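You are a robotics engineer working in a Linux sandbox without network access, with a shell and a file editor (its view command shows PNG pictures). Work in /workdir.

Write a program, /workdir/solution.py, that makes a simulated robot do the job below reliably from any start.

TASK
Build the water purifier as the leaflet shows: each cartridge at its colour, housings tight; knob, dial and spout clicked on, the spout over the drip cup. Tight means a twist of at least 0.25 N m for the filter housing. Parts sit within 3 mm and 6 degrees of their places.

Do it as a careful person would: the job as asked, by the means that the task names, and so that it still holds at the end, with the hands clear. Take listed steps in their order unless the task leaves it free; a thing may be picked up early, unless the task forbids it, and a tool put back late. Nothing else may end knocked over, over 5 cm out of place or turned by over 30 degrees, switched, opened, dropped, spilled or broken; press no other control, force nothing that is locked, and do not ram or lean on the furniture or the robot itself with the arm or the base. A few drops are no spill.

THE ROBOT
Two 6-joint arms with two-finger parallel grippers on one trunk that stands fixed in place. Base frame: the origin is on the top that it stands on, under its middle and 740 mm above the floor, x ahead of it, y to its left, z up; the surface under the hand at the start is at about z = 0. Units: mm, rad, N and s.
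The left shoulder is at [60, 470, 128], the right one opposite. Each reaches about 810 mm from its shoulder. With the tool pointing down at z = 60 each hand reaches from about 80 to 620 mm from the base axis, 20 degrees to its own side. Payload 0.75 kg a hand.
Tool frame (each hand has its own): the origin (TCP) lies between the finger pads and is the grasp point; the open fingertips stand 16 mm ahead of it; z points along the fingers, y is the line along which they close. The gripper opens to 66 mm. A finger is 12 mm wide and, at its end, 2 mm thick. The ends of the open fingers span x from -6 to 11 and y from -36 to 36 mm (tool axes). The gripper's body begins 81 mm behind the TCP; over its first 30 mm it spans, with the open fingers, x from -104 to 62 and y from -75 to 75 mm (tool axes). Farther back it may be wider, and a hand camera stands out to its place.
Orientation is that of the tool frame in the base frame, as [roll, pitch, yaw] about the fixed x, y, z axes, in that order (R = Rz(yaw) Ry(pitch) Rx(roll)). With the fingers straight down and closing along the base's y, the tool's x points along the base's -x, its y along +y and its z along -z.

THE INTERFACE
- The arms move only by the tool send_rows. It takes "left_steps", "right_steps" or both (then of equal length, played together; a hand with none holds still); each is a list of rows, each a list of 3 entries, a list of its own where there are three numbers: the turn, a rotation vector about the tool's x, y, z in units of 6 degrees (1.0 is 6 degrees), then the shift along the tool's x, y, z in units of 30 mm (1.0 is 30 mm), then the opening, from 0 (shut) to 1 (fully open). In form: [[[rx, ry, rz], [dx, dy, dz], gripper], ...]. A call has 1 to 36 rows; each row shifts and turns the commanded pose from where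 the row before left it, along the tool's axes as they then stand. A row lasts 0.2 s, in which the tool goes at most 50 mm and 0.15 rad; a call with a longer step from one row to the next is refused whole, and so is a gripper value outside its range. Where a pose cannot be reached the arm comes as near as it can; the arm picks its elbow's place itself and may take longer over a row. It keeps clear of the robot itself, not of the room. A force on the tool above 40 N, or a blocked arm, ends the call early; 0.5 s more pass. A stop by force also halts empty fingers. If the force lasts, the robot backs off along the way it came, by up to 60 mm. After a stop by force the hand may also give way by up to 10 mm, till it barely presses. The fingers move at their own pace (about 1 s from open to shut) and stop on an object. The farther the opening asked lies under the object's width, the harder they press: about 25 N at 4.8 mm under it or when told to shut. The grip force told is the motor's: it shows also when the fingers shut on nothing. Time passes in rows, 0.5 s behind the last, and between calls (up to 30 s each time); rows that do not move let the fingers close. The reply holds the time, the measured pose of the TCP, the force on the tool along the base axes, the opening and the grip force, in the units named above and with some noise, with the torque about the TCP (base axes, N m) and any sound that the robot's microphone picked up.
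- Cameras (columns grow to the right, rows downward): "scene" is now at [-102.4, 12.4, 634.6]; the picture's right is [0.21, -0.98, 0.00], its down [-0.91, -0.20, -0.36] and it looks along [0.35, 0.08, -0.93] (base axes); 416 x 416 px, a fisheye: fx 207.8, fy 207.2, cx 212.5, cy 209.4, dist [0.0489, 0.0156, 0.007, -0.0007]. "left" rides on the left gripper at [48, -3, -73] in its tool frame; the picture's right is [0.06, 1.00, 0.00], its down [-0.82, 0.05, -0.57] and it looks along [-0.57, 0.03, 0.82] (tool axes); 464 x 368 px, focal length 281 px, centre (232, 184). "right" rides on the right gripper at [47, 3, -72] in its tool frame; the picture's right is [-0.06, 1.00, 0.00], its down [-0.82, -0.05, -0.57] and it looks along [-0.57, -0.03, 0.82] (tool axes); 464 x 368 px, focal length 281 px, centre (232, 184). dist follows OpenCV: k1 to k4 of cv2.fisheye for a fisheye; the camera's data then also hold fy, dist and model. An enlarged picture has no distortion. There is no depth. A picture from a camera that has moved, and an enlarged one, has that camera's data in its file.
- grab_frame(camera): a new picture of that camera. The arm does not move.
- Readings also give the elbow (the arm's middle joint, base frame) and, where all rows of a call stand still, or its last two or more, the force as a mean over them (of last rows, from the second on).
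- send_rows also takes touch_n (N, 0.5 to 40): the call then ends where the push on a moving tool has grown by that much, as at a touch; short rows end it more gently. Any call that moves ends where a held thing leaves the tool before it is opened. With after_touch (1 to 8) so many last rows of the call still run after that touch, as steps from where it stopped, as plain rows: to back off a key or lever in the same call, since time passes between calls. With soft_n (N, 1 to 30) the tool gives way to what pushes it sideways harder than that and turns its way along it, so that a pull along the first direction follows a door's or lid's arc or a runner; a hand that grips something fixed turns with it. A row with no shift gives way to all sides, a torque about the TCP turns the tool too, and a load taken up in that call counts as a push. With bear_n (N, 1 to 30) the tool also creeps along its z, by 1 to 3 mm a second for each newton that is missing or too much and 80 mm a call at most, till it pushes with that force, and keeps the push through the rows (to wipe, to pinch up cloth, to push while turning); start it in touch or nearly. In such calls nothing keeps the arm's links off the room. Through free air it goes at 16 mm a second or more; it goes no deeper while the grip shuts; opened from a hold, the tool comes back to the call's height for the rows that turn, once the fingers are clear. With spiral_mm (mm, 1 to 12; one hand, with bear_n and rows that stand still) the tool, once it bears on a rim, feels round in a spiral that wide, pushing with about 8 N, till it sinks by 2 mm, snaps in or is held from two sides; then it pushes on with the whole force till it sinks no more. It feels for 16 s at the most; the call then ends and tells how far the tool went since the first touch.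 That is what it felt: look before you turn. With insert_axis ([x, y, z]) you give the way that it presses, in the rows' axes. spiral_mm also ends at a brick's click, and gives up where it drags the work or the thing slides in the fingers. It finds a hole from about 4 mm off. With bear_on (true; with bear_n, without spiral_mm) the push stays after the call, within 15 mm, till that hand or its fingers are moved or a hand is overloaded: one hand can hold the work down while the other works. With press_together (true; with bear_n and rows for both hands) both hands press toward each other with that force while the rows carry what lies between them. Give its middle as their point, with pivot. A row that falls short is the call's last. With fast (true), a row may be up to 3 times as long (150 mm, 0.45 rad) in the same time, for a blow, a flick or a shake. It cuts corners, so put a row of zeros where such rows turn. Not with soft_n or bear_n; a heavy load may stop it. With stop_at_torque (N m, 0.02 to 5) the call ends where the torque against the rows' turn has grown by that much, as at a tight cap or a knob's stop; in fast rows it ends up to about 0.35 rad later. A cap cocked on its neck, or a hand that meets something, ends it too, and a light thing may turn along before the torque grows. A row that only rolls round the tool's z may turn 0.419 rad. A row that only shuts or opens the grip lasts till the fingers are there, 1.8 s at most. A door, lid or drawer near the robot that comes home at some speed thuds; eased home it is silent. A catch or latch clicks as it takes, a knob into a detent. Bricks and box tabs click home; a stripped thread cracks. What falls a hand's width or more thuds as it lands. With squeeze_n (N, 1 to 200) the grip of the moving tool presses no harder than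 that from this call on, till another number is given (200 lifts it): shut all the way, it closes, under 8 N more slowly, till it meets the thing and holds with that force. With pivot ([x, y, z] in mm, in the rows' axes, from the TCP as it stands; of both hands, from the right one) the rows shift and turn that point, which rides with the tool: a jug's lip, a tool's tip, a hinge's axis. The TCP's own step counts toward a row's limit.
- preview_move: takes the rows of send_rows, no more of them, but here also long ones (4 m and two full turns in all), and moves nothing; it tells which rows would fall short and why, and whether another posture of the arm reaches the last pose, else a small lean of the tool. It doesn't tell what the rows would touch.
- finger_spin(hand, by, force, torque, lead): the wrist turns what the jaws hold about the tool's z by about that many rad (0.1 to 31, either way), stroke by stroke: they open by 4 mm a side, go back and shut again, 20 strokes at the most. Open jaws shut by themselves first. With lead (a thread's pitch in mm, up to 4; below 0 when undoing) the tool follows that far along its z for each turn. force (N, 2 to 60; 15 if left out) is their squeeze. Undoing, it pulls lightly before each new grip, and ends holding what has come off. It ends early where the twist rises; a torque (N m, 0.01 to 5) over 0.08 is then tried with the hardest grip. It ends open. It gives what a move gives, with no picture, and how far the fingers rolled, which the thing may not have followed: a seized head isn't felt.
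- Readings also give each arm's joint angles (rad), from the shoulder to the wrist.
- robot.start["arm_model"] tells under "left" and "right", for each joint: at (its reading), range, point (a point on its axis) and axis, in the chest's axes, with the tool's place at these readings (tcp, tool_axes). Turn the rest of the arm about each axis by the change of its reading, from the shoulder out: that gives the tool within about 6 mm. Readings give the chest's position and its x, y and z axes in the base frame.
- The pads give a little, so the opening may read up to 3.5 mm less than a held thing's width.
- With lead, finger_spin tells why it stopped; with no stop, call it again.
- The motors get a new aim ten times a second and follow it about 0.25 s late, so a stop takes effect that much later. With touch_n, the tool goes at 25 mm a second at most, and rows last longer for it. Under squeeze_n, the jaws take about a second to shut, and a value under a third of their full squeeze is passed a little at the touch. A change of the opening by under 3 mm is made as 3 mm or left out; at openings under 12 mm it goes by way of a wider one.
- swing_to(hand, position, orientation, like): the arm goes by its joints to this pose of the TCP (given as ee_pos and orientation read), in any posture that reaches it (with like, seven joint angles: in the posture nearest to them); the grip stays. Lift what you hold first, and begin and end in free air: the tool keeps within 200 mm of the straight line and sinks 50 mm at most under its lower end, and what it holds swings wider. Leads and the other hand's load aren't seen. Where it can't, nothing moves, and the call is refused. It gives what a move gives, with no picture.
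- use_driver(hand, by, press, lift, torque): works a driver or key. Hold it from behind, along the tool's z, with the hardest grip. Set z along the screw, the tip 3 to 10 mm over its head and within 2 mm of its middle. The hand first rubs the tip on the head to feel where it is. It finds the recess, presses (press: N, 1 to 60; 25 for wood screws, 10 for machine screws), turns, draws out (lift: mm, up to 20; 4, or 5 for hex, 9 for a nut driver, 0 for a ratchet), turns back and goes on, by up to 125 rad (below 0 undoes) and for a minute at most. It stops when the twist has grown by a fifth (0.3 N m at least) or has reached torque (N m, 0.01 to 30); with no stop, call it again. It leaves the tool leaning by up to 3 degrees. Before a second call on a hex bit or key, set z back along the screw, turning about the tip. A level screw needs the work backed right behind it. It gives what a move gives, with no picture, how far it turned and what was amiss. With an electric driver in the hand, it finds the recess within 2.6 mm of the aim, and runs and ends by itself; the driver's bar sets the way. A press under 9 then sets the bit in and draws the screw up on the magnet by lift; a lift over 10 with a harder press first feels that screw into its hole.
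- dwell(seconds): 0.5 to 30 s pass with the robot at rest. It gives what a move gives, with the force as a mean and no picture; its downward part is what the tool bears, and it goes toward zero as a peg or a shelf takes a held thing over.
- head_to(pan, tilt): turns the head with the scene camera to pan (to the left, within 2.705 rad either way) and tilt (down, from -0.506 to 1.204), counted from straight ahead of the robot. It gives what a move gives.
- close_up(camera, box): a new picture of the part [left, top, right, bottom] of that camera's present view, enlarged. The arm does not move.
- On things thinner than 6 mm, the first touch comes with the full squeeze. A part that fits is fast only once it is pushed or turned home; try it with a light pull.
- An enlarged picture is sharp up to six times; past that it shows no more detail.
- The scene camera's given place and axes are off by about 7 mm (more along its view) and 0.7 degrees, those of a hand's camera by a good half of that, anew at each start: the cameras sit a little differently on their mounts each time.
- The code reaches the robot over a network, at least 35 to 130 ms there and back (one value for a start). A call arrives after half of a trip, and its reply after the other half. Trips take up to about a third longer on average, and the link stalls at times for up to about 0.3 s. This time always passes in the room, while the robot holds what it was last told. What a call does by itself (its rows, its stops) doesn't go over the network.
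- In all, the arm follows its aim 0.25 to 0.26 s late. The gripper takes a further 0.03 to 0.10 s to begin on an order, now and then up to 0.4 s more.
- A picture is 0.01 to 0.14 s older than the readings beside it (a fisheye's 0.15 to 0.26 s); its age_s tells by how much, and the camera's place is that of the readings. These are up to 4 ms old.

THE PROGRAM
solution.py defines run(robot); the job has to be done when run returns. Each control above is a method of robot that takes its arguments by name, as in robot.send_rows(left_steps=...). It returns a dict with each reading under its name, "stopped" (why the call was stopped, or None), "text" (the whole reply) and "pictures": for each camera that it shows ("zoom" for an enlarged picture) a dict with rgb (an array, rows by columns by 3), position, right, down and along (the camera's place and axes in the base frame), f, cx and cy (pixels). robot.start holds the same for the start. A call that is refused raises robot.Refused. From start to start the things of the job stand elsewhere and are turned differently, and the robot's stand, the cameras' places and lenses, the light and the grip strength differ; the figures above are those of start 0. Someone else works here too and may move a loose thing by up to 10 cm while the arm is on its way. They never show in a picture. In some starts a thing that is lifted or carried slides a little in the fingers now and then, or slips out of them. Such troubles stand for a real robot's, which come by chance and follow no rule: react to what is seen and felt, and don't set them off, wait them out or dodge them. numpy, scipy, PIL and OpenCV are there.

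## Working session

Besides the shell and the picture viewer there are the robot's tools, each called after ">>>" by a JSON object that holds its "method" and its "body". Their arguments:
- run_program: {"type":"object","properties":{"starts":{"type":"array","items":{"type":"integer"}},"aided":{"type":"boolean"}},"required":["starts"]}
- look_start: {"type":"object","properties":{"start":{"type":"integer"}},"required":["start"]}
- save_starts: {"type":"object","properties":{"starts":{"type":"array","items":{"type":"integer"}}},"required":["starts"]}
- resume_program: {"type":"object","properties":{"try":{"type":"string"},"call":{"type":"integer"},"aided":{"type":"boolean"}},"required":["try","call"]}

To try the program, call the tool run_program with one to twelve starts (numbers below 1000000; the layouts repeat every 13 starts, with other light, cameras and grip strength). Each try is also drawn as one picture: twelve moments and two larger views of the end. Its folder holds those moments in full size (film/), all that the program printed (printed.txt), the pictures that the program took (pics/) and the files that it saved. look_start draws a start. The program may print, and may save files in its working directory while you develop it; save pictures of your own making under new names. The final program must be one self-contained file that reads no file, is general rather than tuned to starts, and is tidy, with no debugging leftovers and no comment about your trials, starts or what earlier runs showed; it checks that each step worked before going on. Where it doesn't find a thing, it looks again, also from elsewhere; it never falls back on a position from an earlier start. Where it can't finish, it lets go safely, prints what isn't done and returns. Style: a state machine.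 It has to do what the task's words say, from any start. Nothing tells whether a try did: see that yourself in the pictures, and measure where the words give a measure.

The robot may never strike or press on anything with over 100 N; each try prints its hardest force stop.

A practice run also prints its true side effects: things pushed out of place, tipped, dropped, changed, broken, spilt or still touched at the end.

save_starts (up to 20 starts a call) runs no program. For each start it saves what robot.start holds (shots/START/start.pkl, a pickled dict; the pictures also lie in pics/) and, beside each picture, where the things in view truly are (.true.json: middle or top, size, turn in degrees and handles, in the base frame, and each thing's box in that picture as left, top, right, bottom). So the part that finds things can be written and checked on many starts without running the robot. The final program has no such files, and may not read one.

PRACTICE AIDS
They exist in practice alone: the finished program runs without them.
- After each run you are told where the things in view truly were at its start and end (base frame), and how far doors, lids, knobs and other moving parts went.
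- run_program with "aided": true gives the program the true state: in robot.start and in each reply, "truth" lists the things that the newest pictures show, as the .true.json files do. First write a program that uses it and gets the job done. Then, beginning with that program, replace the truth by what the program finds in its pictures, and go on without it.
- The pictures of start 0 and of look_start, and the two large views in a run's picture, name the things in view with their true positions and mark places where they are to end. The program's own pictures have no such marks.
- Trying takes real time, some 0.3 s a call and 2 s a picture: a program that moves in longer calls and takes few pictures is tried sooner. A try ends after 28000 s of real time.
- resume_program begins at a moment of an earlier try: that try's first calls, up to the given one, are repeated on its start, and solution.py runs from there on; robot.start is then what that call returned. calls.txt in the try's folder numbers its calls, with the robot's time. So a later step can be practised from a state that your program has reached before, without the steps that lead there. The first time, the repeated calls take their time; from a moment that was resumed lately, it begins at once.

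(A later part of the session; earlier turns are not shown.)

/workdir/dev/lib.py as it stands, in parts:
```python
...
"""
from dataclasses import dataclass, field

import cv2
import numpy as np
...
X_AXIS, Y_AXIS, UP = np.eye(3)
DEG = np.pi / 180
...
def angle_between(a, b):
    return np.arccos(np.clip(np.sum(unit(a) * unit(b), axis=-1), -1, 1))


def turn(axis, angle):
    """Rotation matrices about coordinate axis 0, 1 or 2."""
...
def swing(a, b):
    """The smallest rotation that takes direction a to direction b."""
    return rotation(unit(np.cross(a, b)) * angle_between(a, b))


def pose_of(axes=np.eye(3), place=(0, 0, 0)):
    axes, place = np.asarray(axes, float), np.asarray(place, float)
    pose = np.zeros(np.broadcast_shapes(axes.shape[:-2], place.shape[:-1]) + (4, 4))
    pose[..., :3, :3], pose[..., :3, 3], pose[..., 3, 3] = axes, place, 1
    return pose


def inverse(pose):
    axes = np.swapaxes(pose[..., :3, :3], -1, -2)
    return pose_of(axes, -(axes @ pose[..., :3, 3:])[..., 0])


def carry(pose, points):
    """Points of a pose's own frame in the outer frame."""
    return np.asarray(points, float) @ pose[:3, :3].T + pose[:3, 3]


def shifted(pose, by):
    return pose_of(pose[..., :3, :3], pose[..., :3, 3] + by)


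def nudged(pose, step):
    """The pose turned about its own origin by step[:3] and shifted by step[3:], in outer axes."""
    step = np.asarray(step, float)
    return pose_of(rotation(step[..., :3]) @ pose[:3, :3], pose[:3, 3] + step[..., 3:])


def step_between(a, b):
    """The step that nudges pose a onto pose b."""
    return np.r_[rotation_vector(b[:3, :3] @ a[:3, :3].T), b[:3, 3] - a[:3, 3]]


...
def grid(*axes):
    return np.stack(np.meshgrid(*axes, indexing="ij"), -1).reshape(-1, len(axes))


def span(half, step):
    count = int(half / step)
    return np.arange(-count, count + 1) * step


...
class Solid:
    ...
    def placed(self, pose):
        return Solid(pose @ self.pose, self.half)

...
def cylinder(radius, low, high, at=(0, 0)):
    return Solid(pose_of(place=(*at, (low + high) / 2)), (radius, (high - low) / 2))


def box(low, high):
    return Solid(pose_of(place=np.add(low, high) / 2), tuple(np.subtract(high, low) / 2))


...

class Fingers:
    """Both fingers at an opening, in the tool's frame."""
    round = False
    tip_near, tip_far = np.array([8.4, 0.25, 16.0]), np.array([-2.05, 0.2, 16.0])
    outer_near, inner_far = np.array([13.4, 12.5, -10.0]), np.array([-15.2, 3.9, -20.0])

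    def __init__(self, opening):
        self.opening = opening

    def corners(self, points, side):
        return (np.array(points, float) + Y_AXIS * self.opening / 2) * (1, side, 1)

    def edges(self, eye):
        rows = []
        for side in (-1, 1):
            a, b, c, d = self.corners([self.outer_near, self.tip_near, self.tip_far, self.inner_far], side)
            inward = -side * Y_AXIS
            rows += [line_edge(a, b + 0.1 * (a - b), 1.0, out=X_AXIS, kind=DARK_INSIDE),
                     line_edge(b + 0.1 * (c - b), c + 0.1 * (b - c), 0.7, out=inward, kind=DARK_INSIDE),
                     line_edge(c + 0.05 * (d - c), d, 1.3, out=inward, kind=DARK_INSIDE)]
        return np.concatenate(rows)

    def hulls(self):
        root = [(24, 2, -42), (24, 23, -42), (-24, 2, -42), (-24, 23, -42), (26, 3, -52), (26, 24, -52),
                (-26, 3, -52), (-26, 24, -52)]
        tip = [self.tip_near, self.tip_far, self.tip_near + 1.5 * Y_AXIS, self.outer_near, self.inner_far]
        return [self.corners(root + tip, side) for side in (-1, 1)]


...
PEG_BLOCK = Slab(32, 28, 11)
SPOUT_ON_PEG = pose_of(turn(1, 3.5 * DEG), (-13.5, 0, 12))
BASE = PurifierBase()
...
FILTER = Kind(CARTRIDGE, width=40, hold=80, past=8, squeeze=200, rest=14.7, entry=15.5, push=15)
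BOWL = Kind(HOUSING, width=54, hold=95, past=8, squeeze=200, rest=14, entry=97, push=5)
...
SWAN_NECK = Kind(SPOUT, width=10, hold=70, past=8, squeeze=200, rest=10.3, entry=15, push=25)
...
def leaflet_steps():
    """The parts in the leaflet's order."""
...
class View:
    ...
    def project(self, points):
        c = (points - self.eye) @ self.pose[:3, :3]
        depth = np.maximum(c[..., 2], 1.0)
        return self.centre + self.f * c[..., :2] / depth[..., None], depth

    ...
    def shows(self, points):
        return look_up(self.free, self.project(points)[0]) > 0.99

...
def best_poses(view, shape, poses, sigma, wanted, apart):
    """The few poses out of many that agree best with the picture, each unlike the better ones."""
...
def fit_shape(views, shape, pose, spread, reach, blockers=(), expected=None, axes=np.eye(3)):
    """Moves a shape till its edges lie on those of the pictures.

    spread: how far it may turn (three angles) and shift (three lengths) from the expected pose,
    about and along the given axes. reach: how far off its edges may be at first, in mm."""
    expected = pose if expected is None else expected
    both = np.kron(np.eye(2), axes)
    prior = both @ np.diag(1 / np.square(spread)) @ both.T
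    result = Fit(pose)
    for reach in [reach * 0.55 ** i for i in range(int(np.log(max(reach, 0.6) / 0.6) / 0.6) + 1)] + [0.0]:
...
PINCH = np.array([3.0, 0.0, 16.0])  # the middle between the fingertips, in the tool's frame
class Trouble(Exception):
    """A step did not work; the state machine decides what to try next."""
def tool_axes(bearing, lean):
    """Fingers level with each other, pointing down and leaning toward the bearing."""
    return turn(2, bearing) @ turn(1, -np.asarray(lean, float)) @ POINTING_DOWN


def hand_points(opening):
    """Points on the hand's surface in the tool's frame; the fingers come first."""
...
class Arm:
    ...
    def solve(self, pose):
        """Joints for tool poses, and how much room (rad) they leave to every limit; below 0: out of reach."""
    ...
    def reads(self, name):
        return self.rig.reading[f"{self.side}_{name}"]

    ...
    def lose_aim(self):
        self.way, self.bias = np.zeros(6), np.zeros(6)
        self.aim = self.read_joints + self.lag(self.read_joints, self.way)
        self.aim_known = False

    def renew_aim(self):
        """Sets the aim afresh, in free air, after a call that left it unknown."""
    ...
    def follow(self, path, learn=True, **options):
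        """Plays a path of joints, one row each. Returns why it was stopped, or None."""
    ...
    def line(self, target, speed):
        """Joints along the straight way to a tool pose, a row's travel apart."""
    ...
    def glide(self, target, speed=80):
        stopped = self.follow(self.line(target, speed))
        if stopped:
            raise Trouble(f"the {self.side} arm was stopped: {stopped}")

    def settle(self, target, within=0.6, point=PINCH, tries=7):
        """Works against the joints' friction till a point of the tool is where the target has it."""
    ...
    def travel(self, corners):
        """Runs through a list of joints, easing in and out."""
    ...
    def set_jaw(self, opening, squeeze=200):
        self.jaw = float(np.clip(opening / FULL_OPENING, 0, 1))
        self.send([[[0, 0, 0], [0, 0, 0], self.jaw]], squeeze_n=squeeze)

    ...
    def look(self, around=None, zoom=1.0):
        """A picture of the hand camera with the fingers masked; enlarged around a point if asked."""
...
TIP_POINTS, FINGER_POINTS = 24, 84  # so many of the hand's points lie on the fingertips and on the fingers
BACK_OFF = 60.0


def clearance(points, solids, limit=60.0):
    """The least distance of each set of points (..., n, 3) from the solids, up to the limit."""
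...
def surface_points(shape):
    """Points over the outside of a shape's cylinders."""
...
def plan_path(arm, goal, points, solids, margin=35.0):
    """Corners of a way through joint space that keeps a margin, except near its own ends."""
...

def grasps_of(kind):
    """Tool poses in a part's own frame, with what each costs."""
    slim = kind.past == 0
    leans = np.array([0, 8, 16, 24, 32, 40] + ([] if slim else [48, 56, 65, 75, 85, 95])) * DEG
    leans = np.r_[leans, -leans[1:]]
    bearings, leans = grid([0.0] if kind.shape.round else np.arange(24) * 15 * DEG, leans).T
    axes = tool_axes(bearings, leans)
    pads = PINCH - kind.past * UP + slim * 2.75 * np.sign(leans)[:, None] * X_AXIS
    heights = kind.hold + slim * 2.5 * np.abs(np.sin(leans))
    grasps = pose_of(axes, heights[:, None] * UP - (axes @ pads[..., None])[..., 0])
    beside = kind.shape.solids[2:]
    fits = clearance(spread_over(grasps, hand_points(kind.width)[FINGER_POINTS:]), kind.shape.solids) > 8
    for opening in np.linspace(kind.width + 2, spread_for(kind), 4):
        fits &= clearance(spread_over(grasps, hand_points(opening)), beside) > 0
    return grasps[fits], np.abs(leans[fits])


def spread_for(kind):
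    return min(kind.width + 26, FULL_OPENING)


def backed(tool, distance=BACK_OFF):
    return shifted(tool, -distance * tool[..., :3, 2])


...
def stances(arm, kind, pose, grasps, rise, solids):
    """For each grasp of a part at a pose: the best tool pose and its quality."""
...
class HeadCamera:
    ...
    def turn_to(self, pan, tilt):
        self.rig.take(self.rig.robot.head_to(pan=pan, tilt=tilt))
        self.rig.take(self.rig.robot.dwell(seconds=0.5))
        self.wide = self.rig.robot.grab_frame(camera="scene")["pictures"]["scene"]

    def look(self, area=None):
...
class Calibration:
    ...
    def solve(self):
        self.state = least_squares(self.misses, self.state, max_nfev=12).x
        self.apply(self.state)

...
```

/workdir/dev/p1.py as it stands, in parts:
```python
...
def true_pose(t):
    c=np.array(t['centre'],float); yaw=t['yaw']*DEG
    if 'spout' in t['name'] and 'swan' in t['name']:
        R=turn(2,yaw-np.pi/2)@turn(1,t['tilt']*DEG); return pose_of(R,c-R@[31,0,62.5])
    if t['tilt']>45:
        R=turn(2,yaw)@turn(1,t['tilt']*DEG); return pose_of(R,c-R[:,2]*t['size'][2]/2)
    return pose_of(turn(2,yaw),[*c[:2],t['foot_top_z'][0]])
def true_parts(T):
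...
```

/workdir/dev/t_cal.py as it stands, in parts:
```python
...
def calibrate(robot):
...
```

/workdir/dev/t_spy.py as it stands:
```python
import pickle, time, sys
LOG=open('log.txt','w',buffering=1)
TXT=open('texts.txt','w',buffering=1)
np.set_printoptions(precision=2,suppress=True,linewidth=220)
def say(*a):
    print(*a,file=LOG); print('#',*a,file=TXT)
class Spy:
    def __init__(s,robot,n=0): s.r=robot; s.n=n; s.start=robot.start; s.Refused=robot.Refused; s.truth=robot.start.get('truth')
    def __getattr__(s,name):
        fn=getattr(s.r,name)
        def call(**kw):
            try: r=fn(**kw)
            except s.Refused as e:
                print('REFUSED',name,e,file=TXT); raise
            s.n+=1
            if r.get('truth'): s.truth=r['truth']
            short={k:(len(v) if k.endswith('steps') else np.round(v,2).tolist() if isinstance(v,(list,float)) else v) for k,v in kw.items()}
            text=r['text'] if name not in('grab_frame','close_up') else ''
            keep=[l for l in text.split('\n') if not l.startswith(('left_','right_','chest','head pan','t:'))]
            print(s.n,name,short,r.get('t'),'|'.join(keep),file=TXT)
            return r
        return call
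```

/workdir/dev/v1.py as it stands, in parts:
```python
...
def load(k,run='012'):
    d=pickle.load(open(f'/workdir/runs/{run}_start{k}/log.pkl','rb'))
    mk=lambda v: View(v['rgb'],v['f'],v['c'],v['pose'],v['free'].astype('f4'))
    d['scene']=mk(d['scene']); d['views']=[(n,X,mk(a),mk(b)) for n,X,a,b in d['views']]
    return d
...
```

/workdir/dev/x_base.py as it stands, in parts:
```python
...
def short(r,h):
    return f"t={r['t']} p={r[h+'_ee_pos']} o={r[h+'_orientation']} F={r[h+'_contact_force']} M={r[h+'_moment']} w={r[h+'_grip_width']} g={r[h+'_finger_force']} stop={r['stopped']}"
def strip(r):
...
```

```bash
cd /workdir/dev; cat > src/55_bench.py <<'EOF'
# ------------------------------------------------------------------- bench

@dataclass
class Move:
    """One carrying of a part: the hand, the tool's poses at both ends, and where the part goes."""
    arm: Arm
    take: np.ndarray
    put: np.ndarray
    goal: np.ndarray
    merit: float
    to_seat: bool = True


class Bench:
    """What is known of the table and of the things on it."""

    def __init__(self, arms, base):
        self.arms, self.base = arms, base
        self.parts = leaflet_steps()
        self.fixtures = {"mast": [box((-150, -50, 0), (25, 50, 700))]}

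    def solids(self, *without):
        solids = [solid.placed(self.base) for solid in BASE.solids]
        solids += [solid for group in self.fixtures.values() for solid in group]
        return solids + [solid for part in self.parts if part.pose is not None and part not in without
                         for solid in part.solids]

    def move_base(self, base):
        for part in self.parts:
            if part.home:
                part.pose = base @ inverse(self.base) @ part.pose
        self.base = base

    def options(self, part, pose, rise):
        """Per arm: for each grasp of the part at this pose, the best tool pose and its quality."""
        grasps, _ = grasps_of(part.kind)
        return [stances(arm, part.kind, pose, grasps, rise, self.solids(part)) for arm in self.arms]

    def best_move(self, part, takes, puts, goal):
        _, leans = grasps_of(part.kind)
        moves = []
        for arm, (take, a), (put, b) in zip(self.arms, takes, puts):
            merit = np.minimum(a, b) + 0.2 * np.maximum(a, b) - 0.6 * leans
            i = merit.argmax()
            moves.append(Move(arm, take[i], put[i], goal, merit[i]))
        return max(moves, key=lambda move: move.merit)

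    def free_spots(self, part):
        """Places on the table where the part could stand for a change of hand or of grasp."""
        spots = grid(np.arange(190, 520, 20.0), np.arange(-460, 461, 20.0))
        column = np.concatenate([np.repeat(spots[:, None], 2, 1), np.tile([[[5], [60]]], (len(spots), 1, 1))], -1)
        room = clearance(column, self.solids(part), 110) - part.kind.shape.radius
        chosen = []
        for i in np.argsort(np.abs(spots[:, 1]) / 8 - room):
            if room[i] > 22 and all(np.linalg.norm(spots[i] - other) > 75 for other in chosen):
                chosen.append(spots[i])
        return [pose_of(place=(*spot, 0)) for spot in chosen[:14]]

    def plan(self, part):
        """The next carrying of a part: to its seat if a hand can, else to a spot from where one can."""
        goal = self.base @ part.seat
        puts = self.options(part, goal, part.kind.entry + HOVER)
        alike = [other for other in self.parts if other.kind is part.kind and not other.home
                 and other.pose is not None and (other is part or part.kind is not FILTER)]
        ways = []
        for other in alike:
            takes = self.options(other, other.pose, lift_for(part.kind))
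            ways.append((self.best_move(part, takes, puts, goal), other, takes))
        move, chosen, _ = max(ways, key=lambda way: way[0].merit)
        if move.merit < 0.4 and part.kind.shape.round:
            best = move.merit + 0.5
            for spot in self.free_spots(part):
                there = self.options(part, spot, lift_for(part.kind))
                onward = self.best_move(part, there, puts, goal).merit
                for _, other, takes in ways:
                    first = self.best_move(part, takes, there, spot)
                    if min(first.merit, onward) > best:
                        best, move, chosen, first.to_seat = min(first.merit, onward), first, other, False
        if move.merit == -np.inf:
            raise Trouble(f"no hand can bring the {part.name} to its place")
        part.pose, chosen.pose = chosen.pose, part.pose
        return move


EOF
python3 - <<'EOF'
p='src/50_planning.py'; s=open(p).read()
s=s.replace("BACK_OFF = 60.0\n","BACK_OFF = 60.0  # along the fingers, before a grasp and after a release\nHOVER = 10.0  # under a part that waits over its place\n")
s=s.replace("def grasps_of(kind):","@cache\ndef grasps_of(kind):")
s=s.replace("def backed(","def lift_for(kind):\n    return 45.0 if kind is SWAN_NECK else 25.0\n\n\ndef backed(")
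open(p,'w').write(s)
p='src/10_geometry.py'; s=open(p).read()
s=s.replace("from dataclasses import dataclass, field\n","from dataclasses import dataclass, field\nfrom functools import cache\n")
open(p,'w').write(s)
p='src/20_shapes.py'; s=open(p).read()
s=s.replace("class Fingers:",'''class About:
    """A shape whose frame is shifted to another of its points."""
    round = False

    def __init__(self, shape, point):
        self.shape, self.point = shape, point

    def edges(self, eye):
        rows = self.shape.edges(eye + self.point)
        rows[:, :3] -= self.point
        return rows


class Fingers:''')
open(p,'w').write(s)
EOF
cat > src/80_job.py <<'EOF'
# ----------------------------------------------------------------- the job

class Job:
    """The state machine. Each state is a method that returns the next state."""

    def __init__(self, rig, head, bench):
        self.rig, self.head, self.bench = rig, head, bench
        self.part = self.move = self.grip = None

    @property
    def arm(self):
        return self.move.arm

    # moving about

    def go(self, arm, pose, *without):
        """Takes a hand, with what it holds, to a pose through free air."""
        arm.renew_aim()
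        points = hand_points(arm.opening)
        if self.grip is not None and arm is self.arm:
            points, without = np.vstack([points, carry(self.grip, surface_points(self.part.kind.shape))]), (self.part,)
        arm.travel(plan_path(arm, arm.solve(pose)[0], points, self.bench.solids(*without)))

    def park(self, arm):
        rest = pose_of(tool_axes(0, 0), arm.told_shoulder + (230, -30 * arm.sign, 170))
        if np.linalg.norm(step_between(arm.pose, rest)[3:]) > 30:
            self.go(arm, rest)

    # looking

    def close_look(self, shape, pose):
        """A wide and an enlarged picture of a shape by the working hand."""
        middle = carry(pose, UP * shape.height / 2)
        away = np.linalg.norm(middle - carry(self.arm.pose, self.arm.mount[:3, 3]))
        zoom = min(0.95 * away / np.hypot(2 * shape.radius, shape.height), 4)
        return [self.arm.look()] + ([self.arm.look(middle, zoom)] if zoom > 1.3 else [])

    def sight(self, part, doubt):
        """Fits a part that lies within so many mm of where it is thought to be."""
        shape, views = part.kind.shape, self.close_look(part.kind.shape, part.pose)
        upright = shape.round and part.pose[2, 2] > 0.9
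        turns = [0.0] if upright else span(0.1, 0.025)
        steps = grid([0], [0], turns, span(doubt, 1.5), span(doubt, 1.5), span(2, 2))
        about = pose_of(place=part.middle)
        guesses = nudged(about, steps) @ inverse(about) @ part.pose
        fits = [fit_shape(views, shape, pose, [0.006, 0.006, 0.03, 4, 4, 2], 2.5, self.bench.solids(part))
                for pose in best_poses(views[0], shape, guesses, 1.5, 4, 2.5)]
        fit = max(fits, key=lambda fit: fit.found)
        say('sight', part.name, 'found %.2f vis %.2f' % (fit.found, fit.visible), step_between(part.pose, fit.pose) / [DEG, DEG, DEG, 1, 1, 1]); show('sight', views[-1], [(shape, fit.pose)])  #dev
        return fit

    def measure_grip(self):
        """Finds how the part sits in the fingers."""
        shape, tool = self.part.kind.shape, self.arm.pose
        views = self.close_look(shape, tool @ self.grip)
        pinch = carry(inverse(self.grip), PINCH)
        held = About(shape, pinch)
        fit = fit_shape(views, held, tool @ self.grip @ pose_of(place=pinch), [0.015, 0.04, 0.015, 2, 0.7, 2], 3,
                        axes=tool[:3, :3])
        grip = inverse(tool) @ fit.pose @ pose_of(place=-pinch)
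        say('grip found %.2f vis %.2f' % (fit.found, fit.visible), step_between(self.grip, grip) / [DEG, DEG, DEG, 1, 1, 1], 'opening', self.arm.opening); show('grip', views[-1], [(shape, tool @ grip)])  #dev
        self.grip = grip
        return fit

    def measure_base(self):
        """Where the part's seat is, by the hand that holds the part over it."""
        view, seat = self.arm.look(), self.part.seat
        self.part.pose = self.arm.pose @ self.grip
        shape = About(BASE, seat[:3, 3])
        blockers = [solid for part in self.bench.parts if part.home or part is self.part for solid in part.solids]
        expected = self.bench.base @ pose_of(place=seat[:3, 3])
        fit = fit_shape([view], shape, expected, [0.003, 0.003, 0.005, 1.2, 1.2, 0.7], 3.5, blockers)
        say('base found %.2f vis %.2f' % (fit.found, fit.visible), step_between(expected, fit.pose) / [DEG, DEG, DEG, 1, 1, 1], 'sd', np.sqrt(np.diag(np.linalg.inv(fit.information + np.diag([1e5, 1e5, 4e4, .1, .1, 2]))))[3:]); show('base', view, [(shape, fit.pose)])  #dev
        return fit.pose @ pose_of(seat[:3, :3])

    def tool_for(self, goal):
        """The tool's pose that has the held part at a goal."""
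        if not self.part.kind.shape.round:
            return goal @ inverse(self.grip)
        axes = self.move.put[:3, :3]
        axes = swing(axes @ self.grip[:3, 2], goal[:3, 2]) @ axes
        return pose_of(axes, goal[:3, 3] - axes @ self.grip[:3, 3])

    def held_miss(self):
        """How far the held part's foot is from its goal."""
        return (self.arm.pose @ self.grip)[:3, 3] - self.move.goal[:3, 3]

    # states

    def choose(self):
        self.part = next((part for part in self.bench.parts if not part.home), None)
        return self.plan if self.part else None

    def plan(self):
        self.move = self.bench.plan(self.part)
        say('PLAN', self.part.name, self.arm.side, 'merit %.2f' % self.move.merit, 'seat' if self.move.to_seat else self.move.goal[:2, 3], 'leans', angle_between(self.move.take[:3, 2], -UP) / DEG, angle_between(self.move.put[:3, 2], -UP) / DEG)  #dev
        return self.approach

    def approach(self):
        for arm in self.rig.arms:
            if arm is not self.arm:
                self.park(arm)
        self.arm.set_jaw(spread_for(self.part.kind))
        self.go(self.arm, backed(self.move.take))
        return self.locate

    def locate(self):
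        fit = self.sight(self.part, 12)
        if fit.found < 0.4:
            raise Trouble(f"the {self.part.name} is not where it was")
        self.move.take = fit.pose @ inverse(self.part.pose) @ self.move.take
        if self.part.kind.shape.round and self.part.pose[2, 2] > 0.9:
            self.move.take = shifted(self.part.pose @ inverse(fit.pose) @ self.move.take, fit.pose[:3, 3] - self.part.pose[:3, 3])
            fit.pose[:3, :3] = self.part.pose[:3, :3]
        self.part.pose = fit.pose
        return self.grasp

    def grasp(self):
        arm, kind, take = self.arm, self.part.kind, self.move.take
        arm.glide(backed(take, 38))
        arm.settle(backed(take, 38), 1.5)
        arm.glide(take, 45)
        error = arm.settle(take, 0.7)
        self.grip = inverse(arm.pose) @ self.part.pose
        arm.set_jaw(0, kind.squeeze)
        say('grasp err %.1f' % error, 'opening', arm.opening, 'force', arm.reads('finger_force'), 'shift', step_between(self.part.pose, arm.pose @ self.grip)[3:])  #dev
        self.grip[1, 3] -= carry(self.grip, UP * kind.hold)[1]
        return self.lift

    def lift(self):
        self.arm.glide(shifted(self.arm.pose, UP * lift_for(self.part.kind)), 40)
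        self.measure_grip()
        return self.bring

    def bring(self):
        rise = self.part.kind.entry + HOVER if self.move.to_seat else lift_for(self.part.kind)
        self.go(self.arm, shifted(self.tool_for(self.move.goal), UP * rise))
        return self.align

    def align(self):
        self.measure_grip()
        if self.move.to_seat:
            self.move.goal = self.measure_base()
        over = shifted(self.tool_for(self.move.goal), UP * (self.part.kind.entry * self.move.to_seat + 4))
        self.arm.glide(over, 30)
        error = self.arm.settle(over, 0.5, self.grip[:3, 3], 9)
        say('aligned %.1f' % error, self.held_miss())  #dev
        return self.insert

    def insert(self):
        target = self.tool_for(self.move.goal)
        stopped = self.arm.follow(self.arm.line(target, 20), learn=False, touch_n=8)
        say('down', stopped, self.held_miss(), self.arm.reads('contact_force'))  #dev
        return self.release

    def release(self):
        arm = self.arm
        self.part.pose = arm.pose @ self.grip
        arm.set_jaw(spread_for(self.part.kind))
        self.grip = None
        arm.lose_aim()
        arm.glide(backed(arm.pose), 60)
        return self.inspect

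    def inspect(self):
        self.part.pose = self.move.goal
        fit = self.sight(self.part, 5)
        self.part.home = self.move.to_seat
        return self.choose


EOF
cat > build.py <<'EOF'
import glob,sys,re
src=''.join(open(f).read() for f in sorted(glob.glob('/workdir/dev/src/*.py')))
open('/workdir/dev/lib.py','w').write(src+'\ndef say(*a): print(*a)\ndef show(*a): pass\n')
if sys.argv[1:]==['final']:
    src=''.join(l for l in src.splitlines(True) if not l.rstrip().endswith('#dev'))
    open('/workdir/solution.py','w').write(src.rstrip()+'\n')
elif len(sys.argv)>1:
    open('/workdir/solution.py','w').write(src.rstrip()+'\n'+''.join('\n\n'+open(f).read() for f in sys.argv[1:]))
EOF
cat >> t_spy.py <<'EOF'
import os, io
SPY=[None]
def show(tag,view,items):
    im=cv2.resize((255*(np.clip(view.rgb,0,255)/255)**.8).astype('u1'),None,fx=1.25,fy=1.25,interpolation=cv2.INTER_CUBIC)
    for shape,pose in items:
        e=shape.edges(carry(inverse(pose),view.eye)); P=carry(pose,e[:,:3]); u=view.project(P)[0]
        for a,w,ok in zip(u,e[:,9],view.shows(P)):
            if ok: cv2.circle(im,tuple(((a*1.25-.5)*8).astype(int).tolist()),5,(255,0,0) if w>.9 else (0,255,0),-1,cv2.LINE_AA,3)
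    cv2.imwrite('v%04d_%s.jpg'%(SPY[0].n,tag),im[...,::-1])
def _shared():
    return {k:v for k,v in globals().items() if isinstance(v,(Kind,Lathe,SwanNeck,Slab,PurifierBase))}
class _P(pickle.Pickler):
    def persistent_id(s,o):
        if isinstance(o,Spy): return 'robot'
        if isinstance(o,View): return 'view'
        if isinstance(o,(Kind,Lathe,SwanNeck,Slab,PurifierBase)):
            for k,v in _shared().items():
                if v is o: return k
        if isinstance(o,type) and globals().get(o.__name__) is o and o.__module__==Job.__module__: return o.__name__
class _U(pickle.Unpickler):
    def persistent_load(s,k): return SPY[0] if k=='robot' else None if k=='view' else globals()[k]
def save_state(job,state):
    r=job.rig.reading; job.rig.reading={k:v for k,v in r.items() if k not in('pictures','truth')}
    with open('s%04d_%s.pkl'%(SPY[0].n,state),'wb') as f: _P(f).dump((job,state,SPY[0].n))
    job.rig.reading=r
def load_state(robot,path):
    SPY[0]=Spy(robot); job,state,n=_U(open(path,'rb')).load(); SPY[0].n=n; job.rig.take(robot.start); return job,state
def true_pose(t):
    c=np.array(t['centre'],float); yaw=t['yaw']*DEG
    if 'swan' in t['name']:
        R=turn(2,yaw-np.pi/2)@turn(1,t['tilt']*DEG); return pose_of(R,c-R@[31,0,62.5])
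    if t['tilt']>45:
        R=turn(2,yaw)@turn(1,t['tilt']*DEG); return pose_of(R,c-R[:,2]*t['size'][2]/2)
    return pose_of(turn(2,yaw),[*c[:2],t['foot_top_z'][0]])
def truth_of(name):
    T=SPY[0].truth or []; b=[t for t in T if 'base' in t['name']]
    if not b: return ''
    B=inverse(true_pose(b[0]))
    return ' ; '.join('%s z%s tilt %s yaw %d'%(carry(B,t['centre'])[:2].round(),t['foot_top_z'],t['tilt'],t['yaw']-b[0]['yaw']) for t in T if name in t['name'] and np.all(np.abs(carry(B,t['centre'])[:2])<(170,80)))+' base %s %s'%(b[0]['centre'],b[0]['yaw'])
def drive(job,state,until=None):
    state=getattr(job,state)
    while state:
        save_state(job,state.__name__)
        if until and until(job,state.__name__): return
        say('--',SPY[0].n,state.__name__,round(job.rig.reading['t']))
        name=state.__name__; state=state()
        if name=='inspect': say('TRUTH',truth_of(job.part.name.rstrip(' 123')))
EOF
cat > t4.py <<'EOF'
def run(robot):
    robot=SPY[0]=Spy(robot); rig,head,cal=calibrate(robot)
    head.turn_to(0,1.0); T=list(robot.truth); bench=Bench(rig.arms,cal.base)
    fix=cal.base@inverse(true_pose([t for t in T if 'base' in t['name']][0]))
    for p in bench.parts:
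        n={'spout':'swan-neck spout'}.get(p.name,p.name.rstrip(' 123')); t=[t for t in T if t['name']==n][0]; T.remove(t); p.pose=fix@true_pose(t)
    bench.fixtures['board']=[cylinder(48,0,13,p.pose[:2,3]) for p in bench.parts[:3]]
    bench.fixtures['peg']=[s.placed(bench.parts[-1].pose@inverse(SPOUT_ON_PEG)) for s in PEG_BLOCK.solids]
    bench.fixtures['leaflet']=[box((560,-250,0),(700,250,260))]
    job=Job(rig,head,bench)
    drive(job,'choose',lambda j,s: s=='plan' and j.part.kind is BOWL)
EOF
python3 build.py t_spy.py t_cal.py t4.py
```

```text
(no output)
```

>>> {"method": "run_program", "body": {"starts": [14], "aided": true}}

```text
start 14: the program ran to its end; ended at 277 s after 231 calls; force stops 0; side effects: none; picture: runs/014_start14/film.png
truly, at the start (base frame, mm): purifier base middle [243.0, -9.0, 28.0], turned 87.0 degrees; sealing ring middle [394.0, 170.0, 17.0], turned -93.0 degrees; sediment cartridge middle [324.0, -387.0, 48.0], turned -77.0 degrees; sealing ring middle [399.0, 260.0, 17.0], turned -93.0 degrees; carbon cartridge middle [311.0, -448.0, 48.0], turned -93.0 degrees; sealing ring middle [405.0, 350.0, 17.0], turned -93.0 degrees; membrane cartridge middle [344.0, -317.0, 48.0], turned 93.0 degrees; spout collar middle [487.0, -50.0, 5.0], turned 112.0 degrees; drip cup middle [196.0, -439.0, 11.0], turned 104.0 degrees; drip grille middle [504.0, 209.0, 5.0], turned -167.0 degrees; filter housing middle [457.0, -195.0, 29.0], turned 67.0 degrees; filter housing middle [453.0, -311.0, 29.0], turned 4.0 degrees; filter housing middle [415.0, -480.0, 29.0], turned 157.0 degrees; swan-neck spout middle [291.0, -237.0, 73.0], turned -80.0 degrees; flow knob middle [476.0, -382.0, 10.0], turned 127.0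 degrees; month dial middle [126.0, -290.0, 7.0], turned 80.0 degrees
truly, at the end (base frame, mm): purifier base middle [243.0, -9.0, 28.0], turned 87.0 degrees; sealing ring middle [204.0, -122.0, 29.0], turned 137.0 degrees; sediment cartridge middle [204.0, -121.0, 90.0], turned -66.0 degrees; sealing ring middle [211.0, 46.0, 38.0], turned -41.0 degrees; carbon cartridge middle [208.0, -38.0, 90.0], turned -35.0 degrees; sealing ring middle [404.0, 350.0, 17.0], turned -92.0 degrees; membrane cartridge middle [212.0, 46.0, 90.0], turned -165.0 degrees; drip cup middle [196.0, -439.0, 11.0], turned 104.0 degrees; drip grille middle [504.0, 209.0, 5.0], turned -167.0 degrees; filter housing middle [457.0, -195.0, 29.0], turned 67.0 degrees; filter housing middle [453.0, -311.0, 29.0], turned 4.0 degrees; swan-neck spout middle [291.0, -237.0, 73.0], turned -80.0 degrees; month dial middle [126.0, -290.0, 7.0], turned 80.0 degrees; peg block middle [313.0, -234.0, 14.0], turned -80.0 degrees; ribbed board middle [399.0, 260.0, 7.0], turned -93.0 degrees; leaflet middle [659.0, 0.0, 133.0], turned -90.0 degrees
```

```bash
cd /workdir; wc -l dev/src/*.py dev/*.py; ls runs | tail -20
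```

```text
   154 dev/src/10_geometry.py
   294 dev/src/20_shapes.py
   214 dev/src/30_vision.py
   274 dev/src/40_arm.py
   153 dev/src/50_planning.py
    84 dev/src/55_bench.py
   168 dev/src/60_survey.py
   171 dev/src/80_job.py
    40 dev/armfit.py
   108 dev/ba.py
    22 dev/ba2.py
     8 dev/build.py
    23 dev/cal2.py
    21 dev/cal3.py
    18 dev/dbg.py
    17 dev/fing.py
    19 dev/fing2.py
    30 dev/fing3.py
    23 dev/grip_view.py
    38 dev/k1.py
    38 dev/k2.py
    14 dev/k3.py
  1515 dev/lib.py
    15 dev/mont.py
    17 dev/ortho.py
    32 dev/p1.py
    11 dev/play.py
    22 dev/r1.py
    16 dev/r2.py
    23 dev/r3.py
     4 dev/r4.py
    14 dev/r5.py
    26 dev/r6.py
    13 dev/r7.py
    10 dev/reach.py
    30 dev/refine.py
    19 dev/sag.py
    29 dev/t1.py
    18 dev/t2.py
     9 dev/t3.py
    11 dev/t4.py
    28 dev/t_cal.py
    69 dev/t_spy.py
    10 dev/v1.py
     9 dev/v2.py
    44 dev/x_base.py
  3925 total
007_start8
008_start15
008_start8
009_start8
010_start8
011_start8
012_start0
012_start3
012_start8
013_start14
013_start15
013_start17
013_start18
013_start19
013_start20
013_start22
013_start23
013_start24
013_start25
014_start14
```

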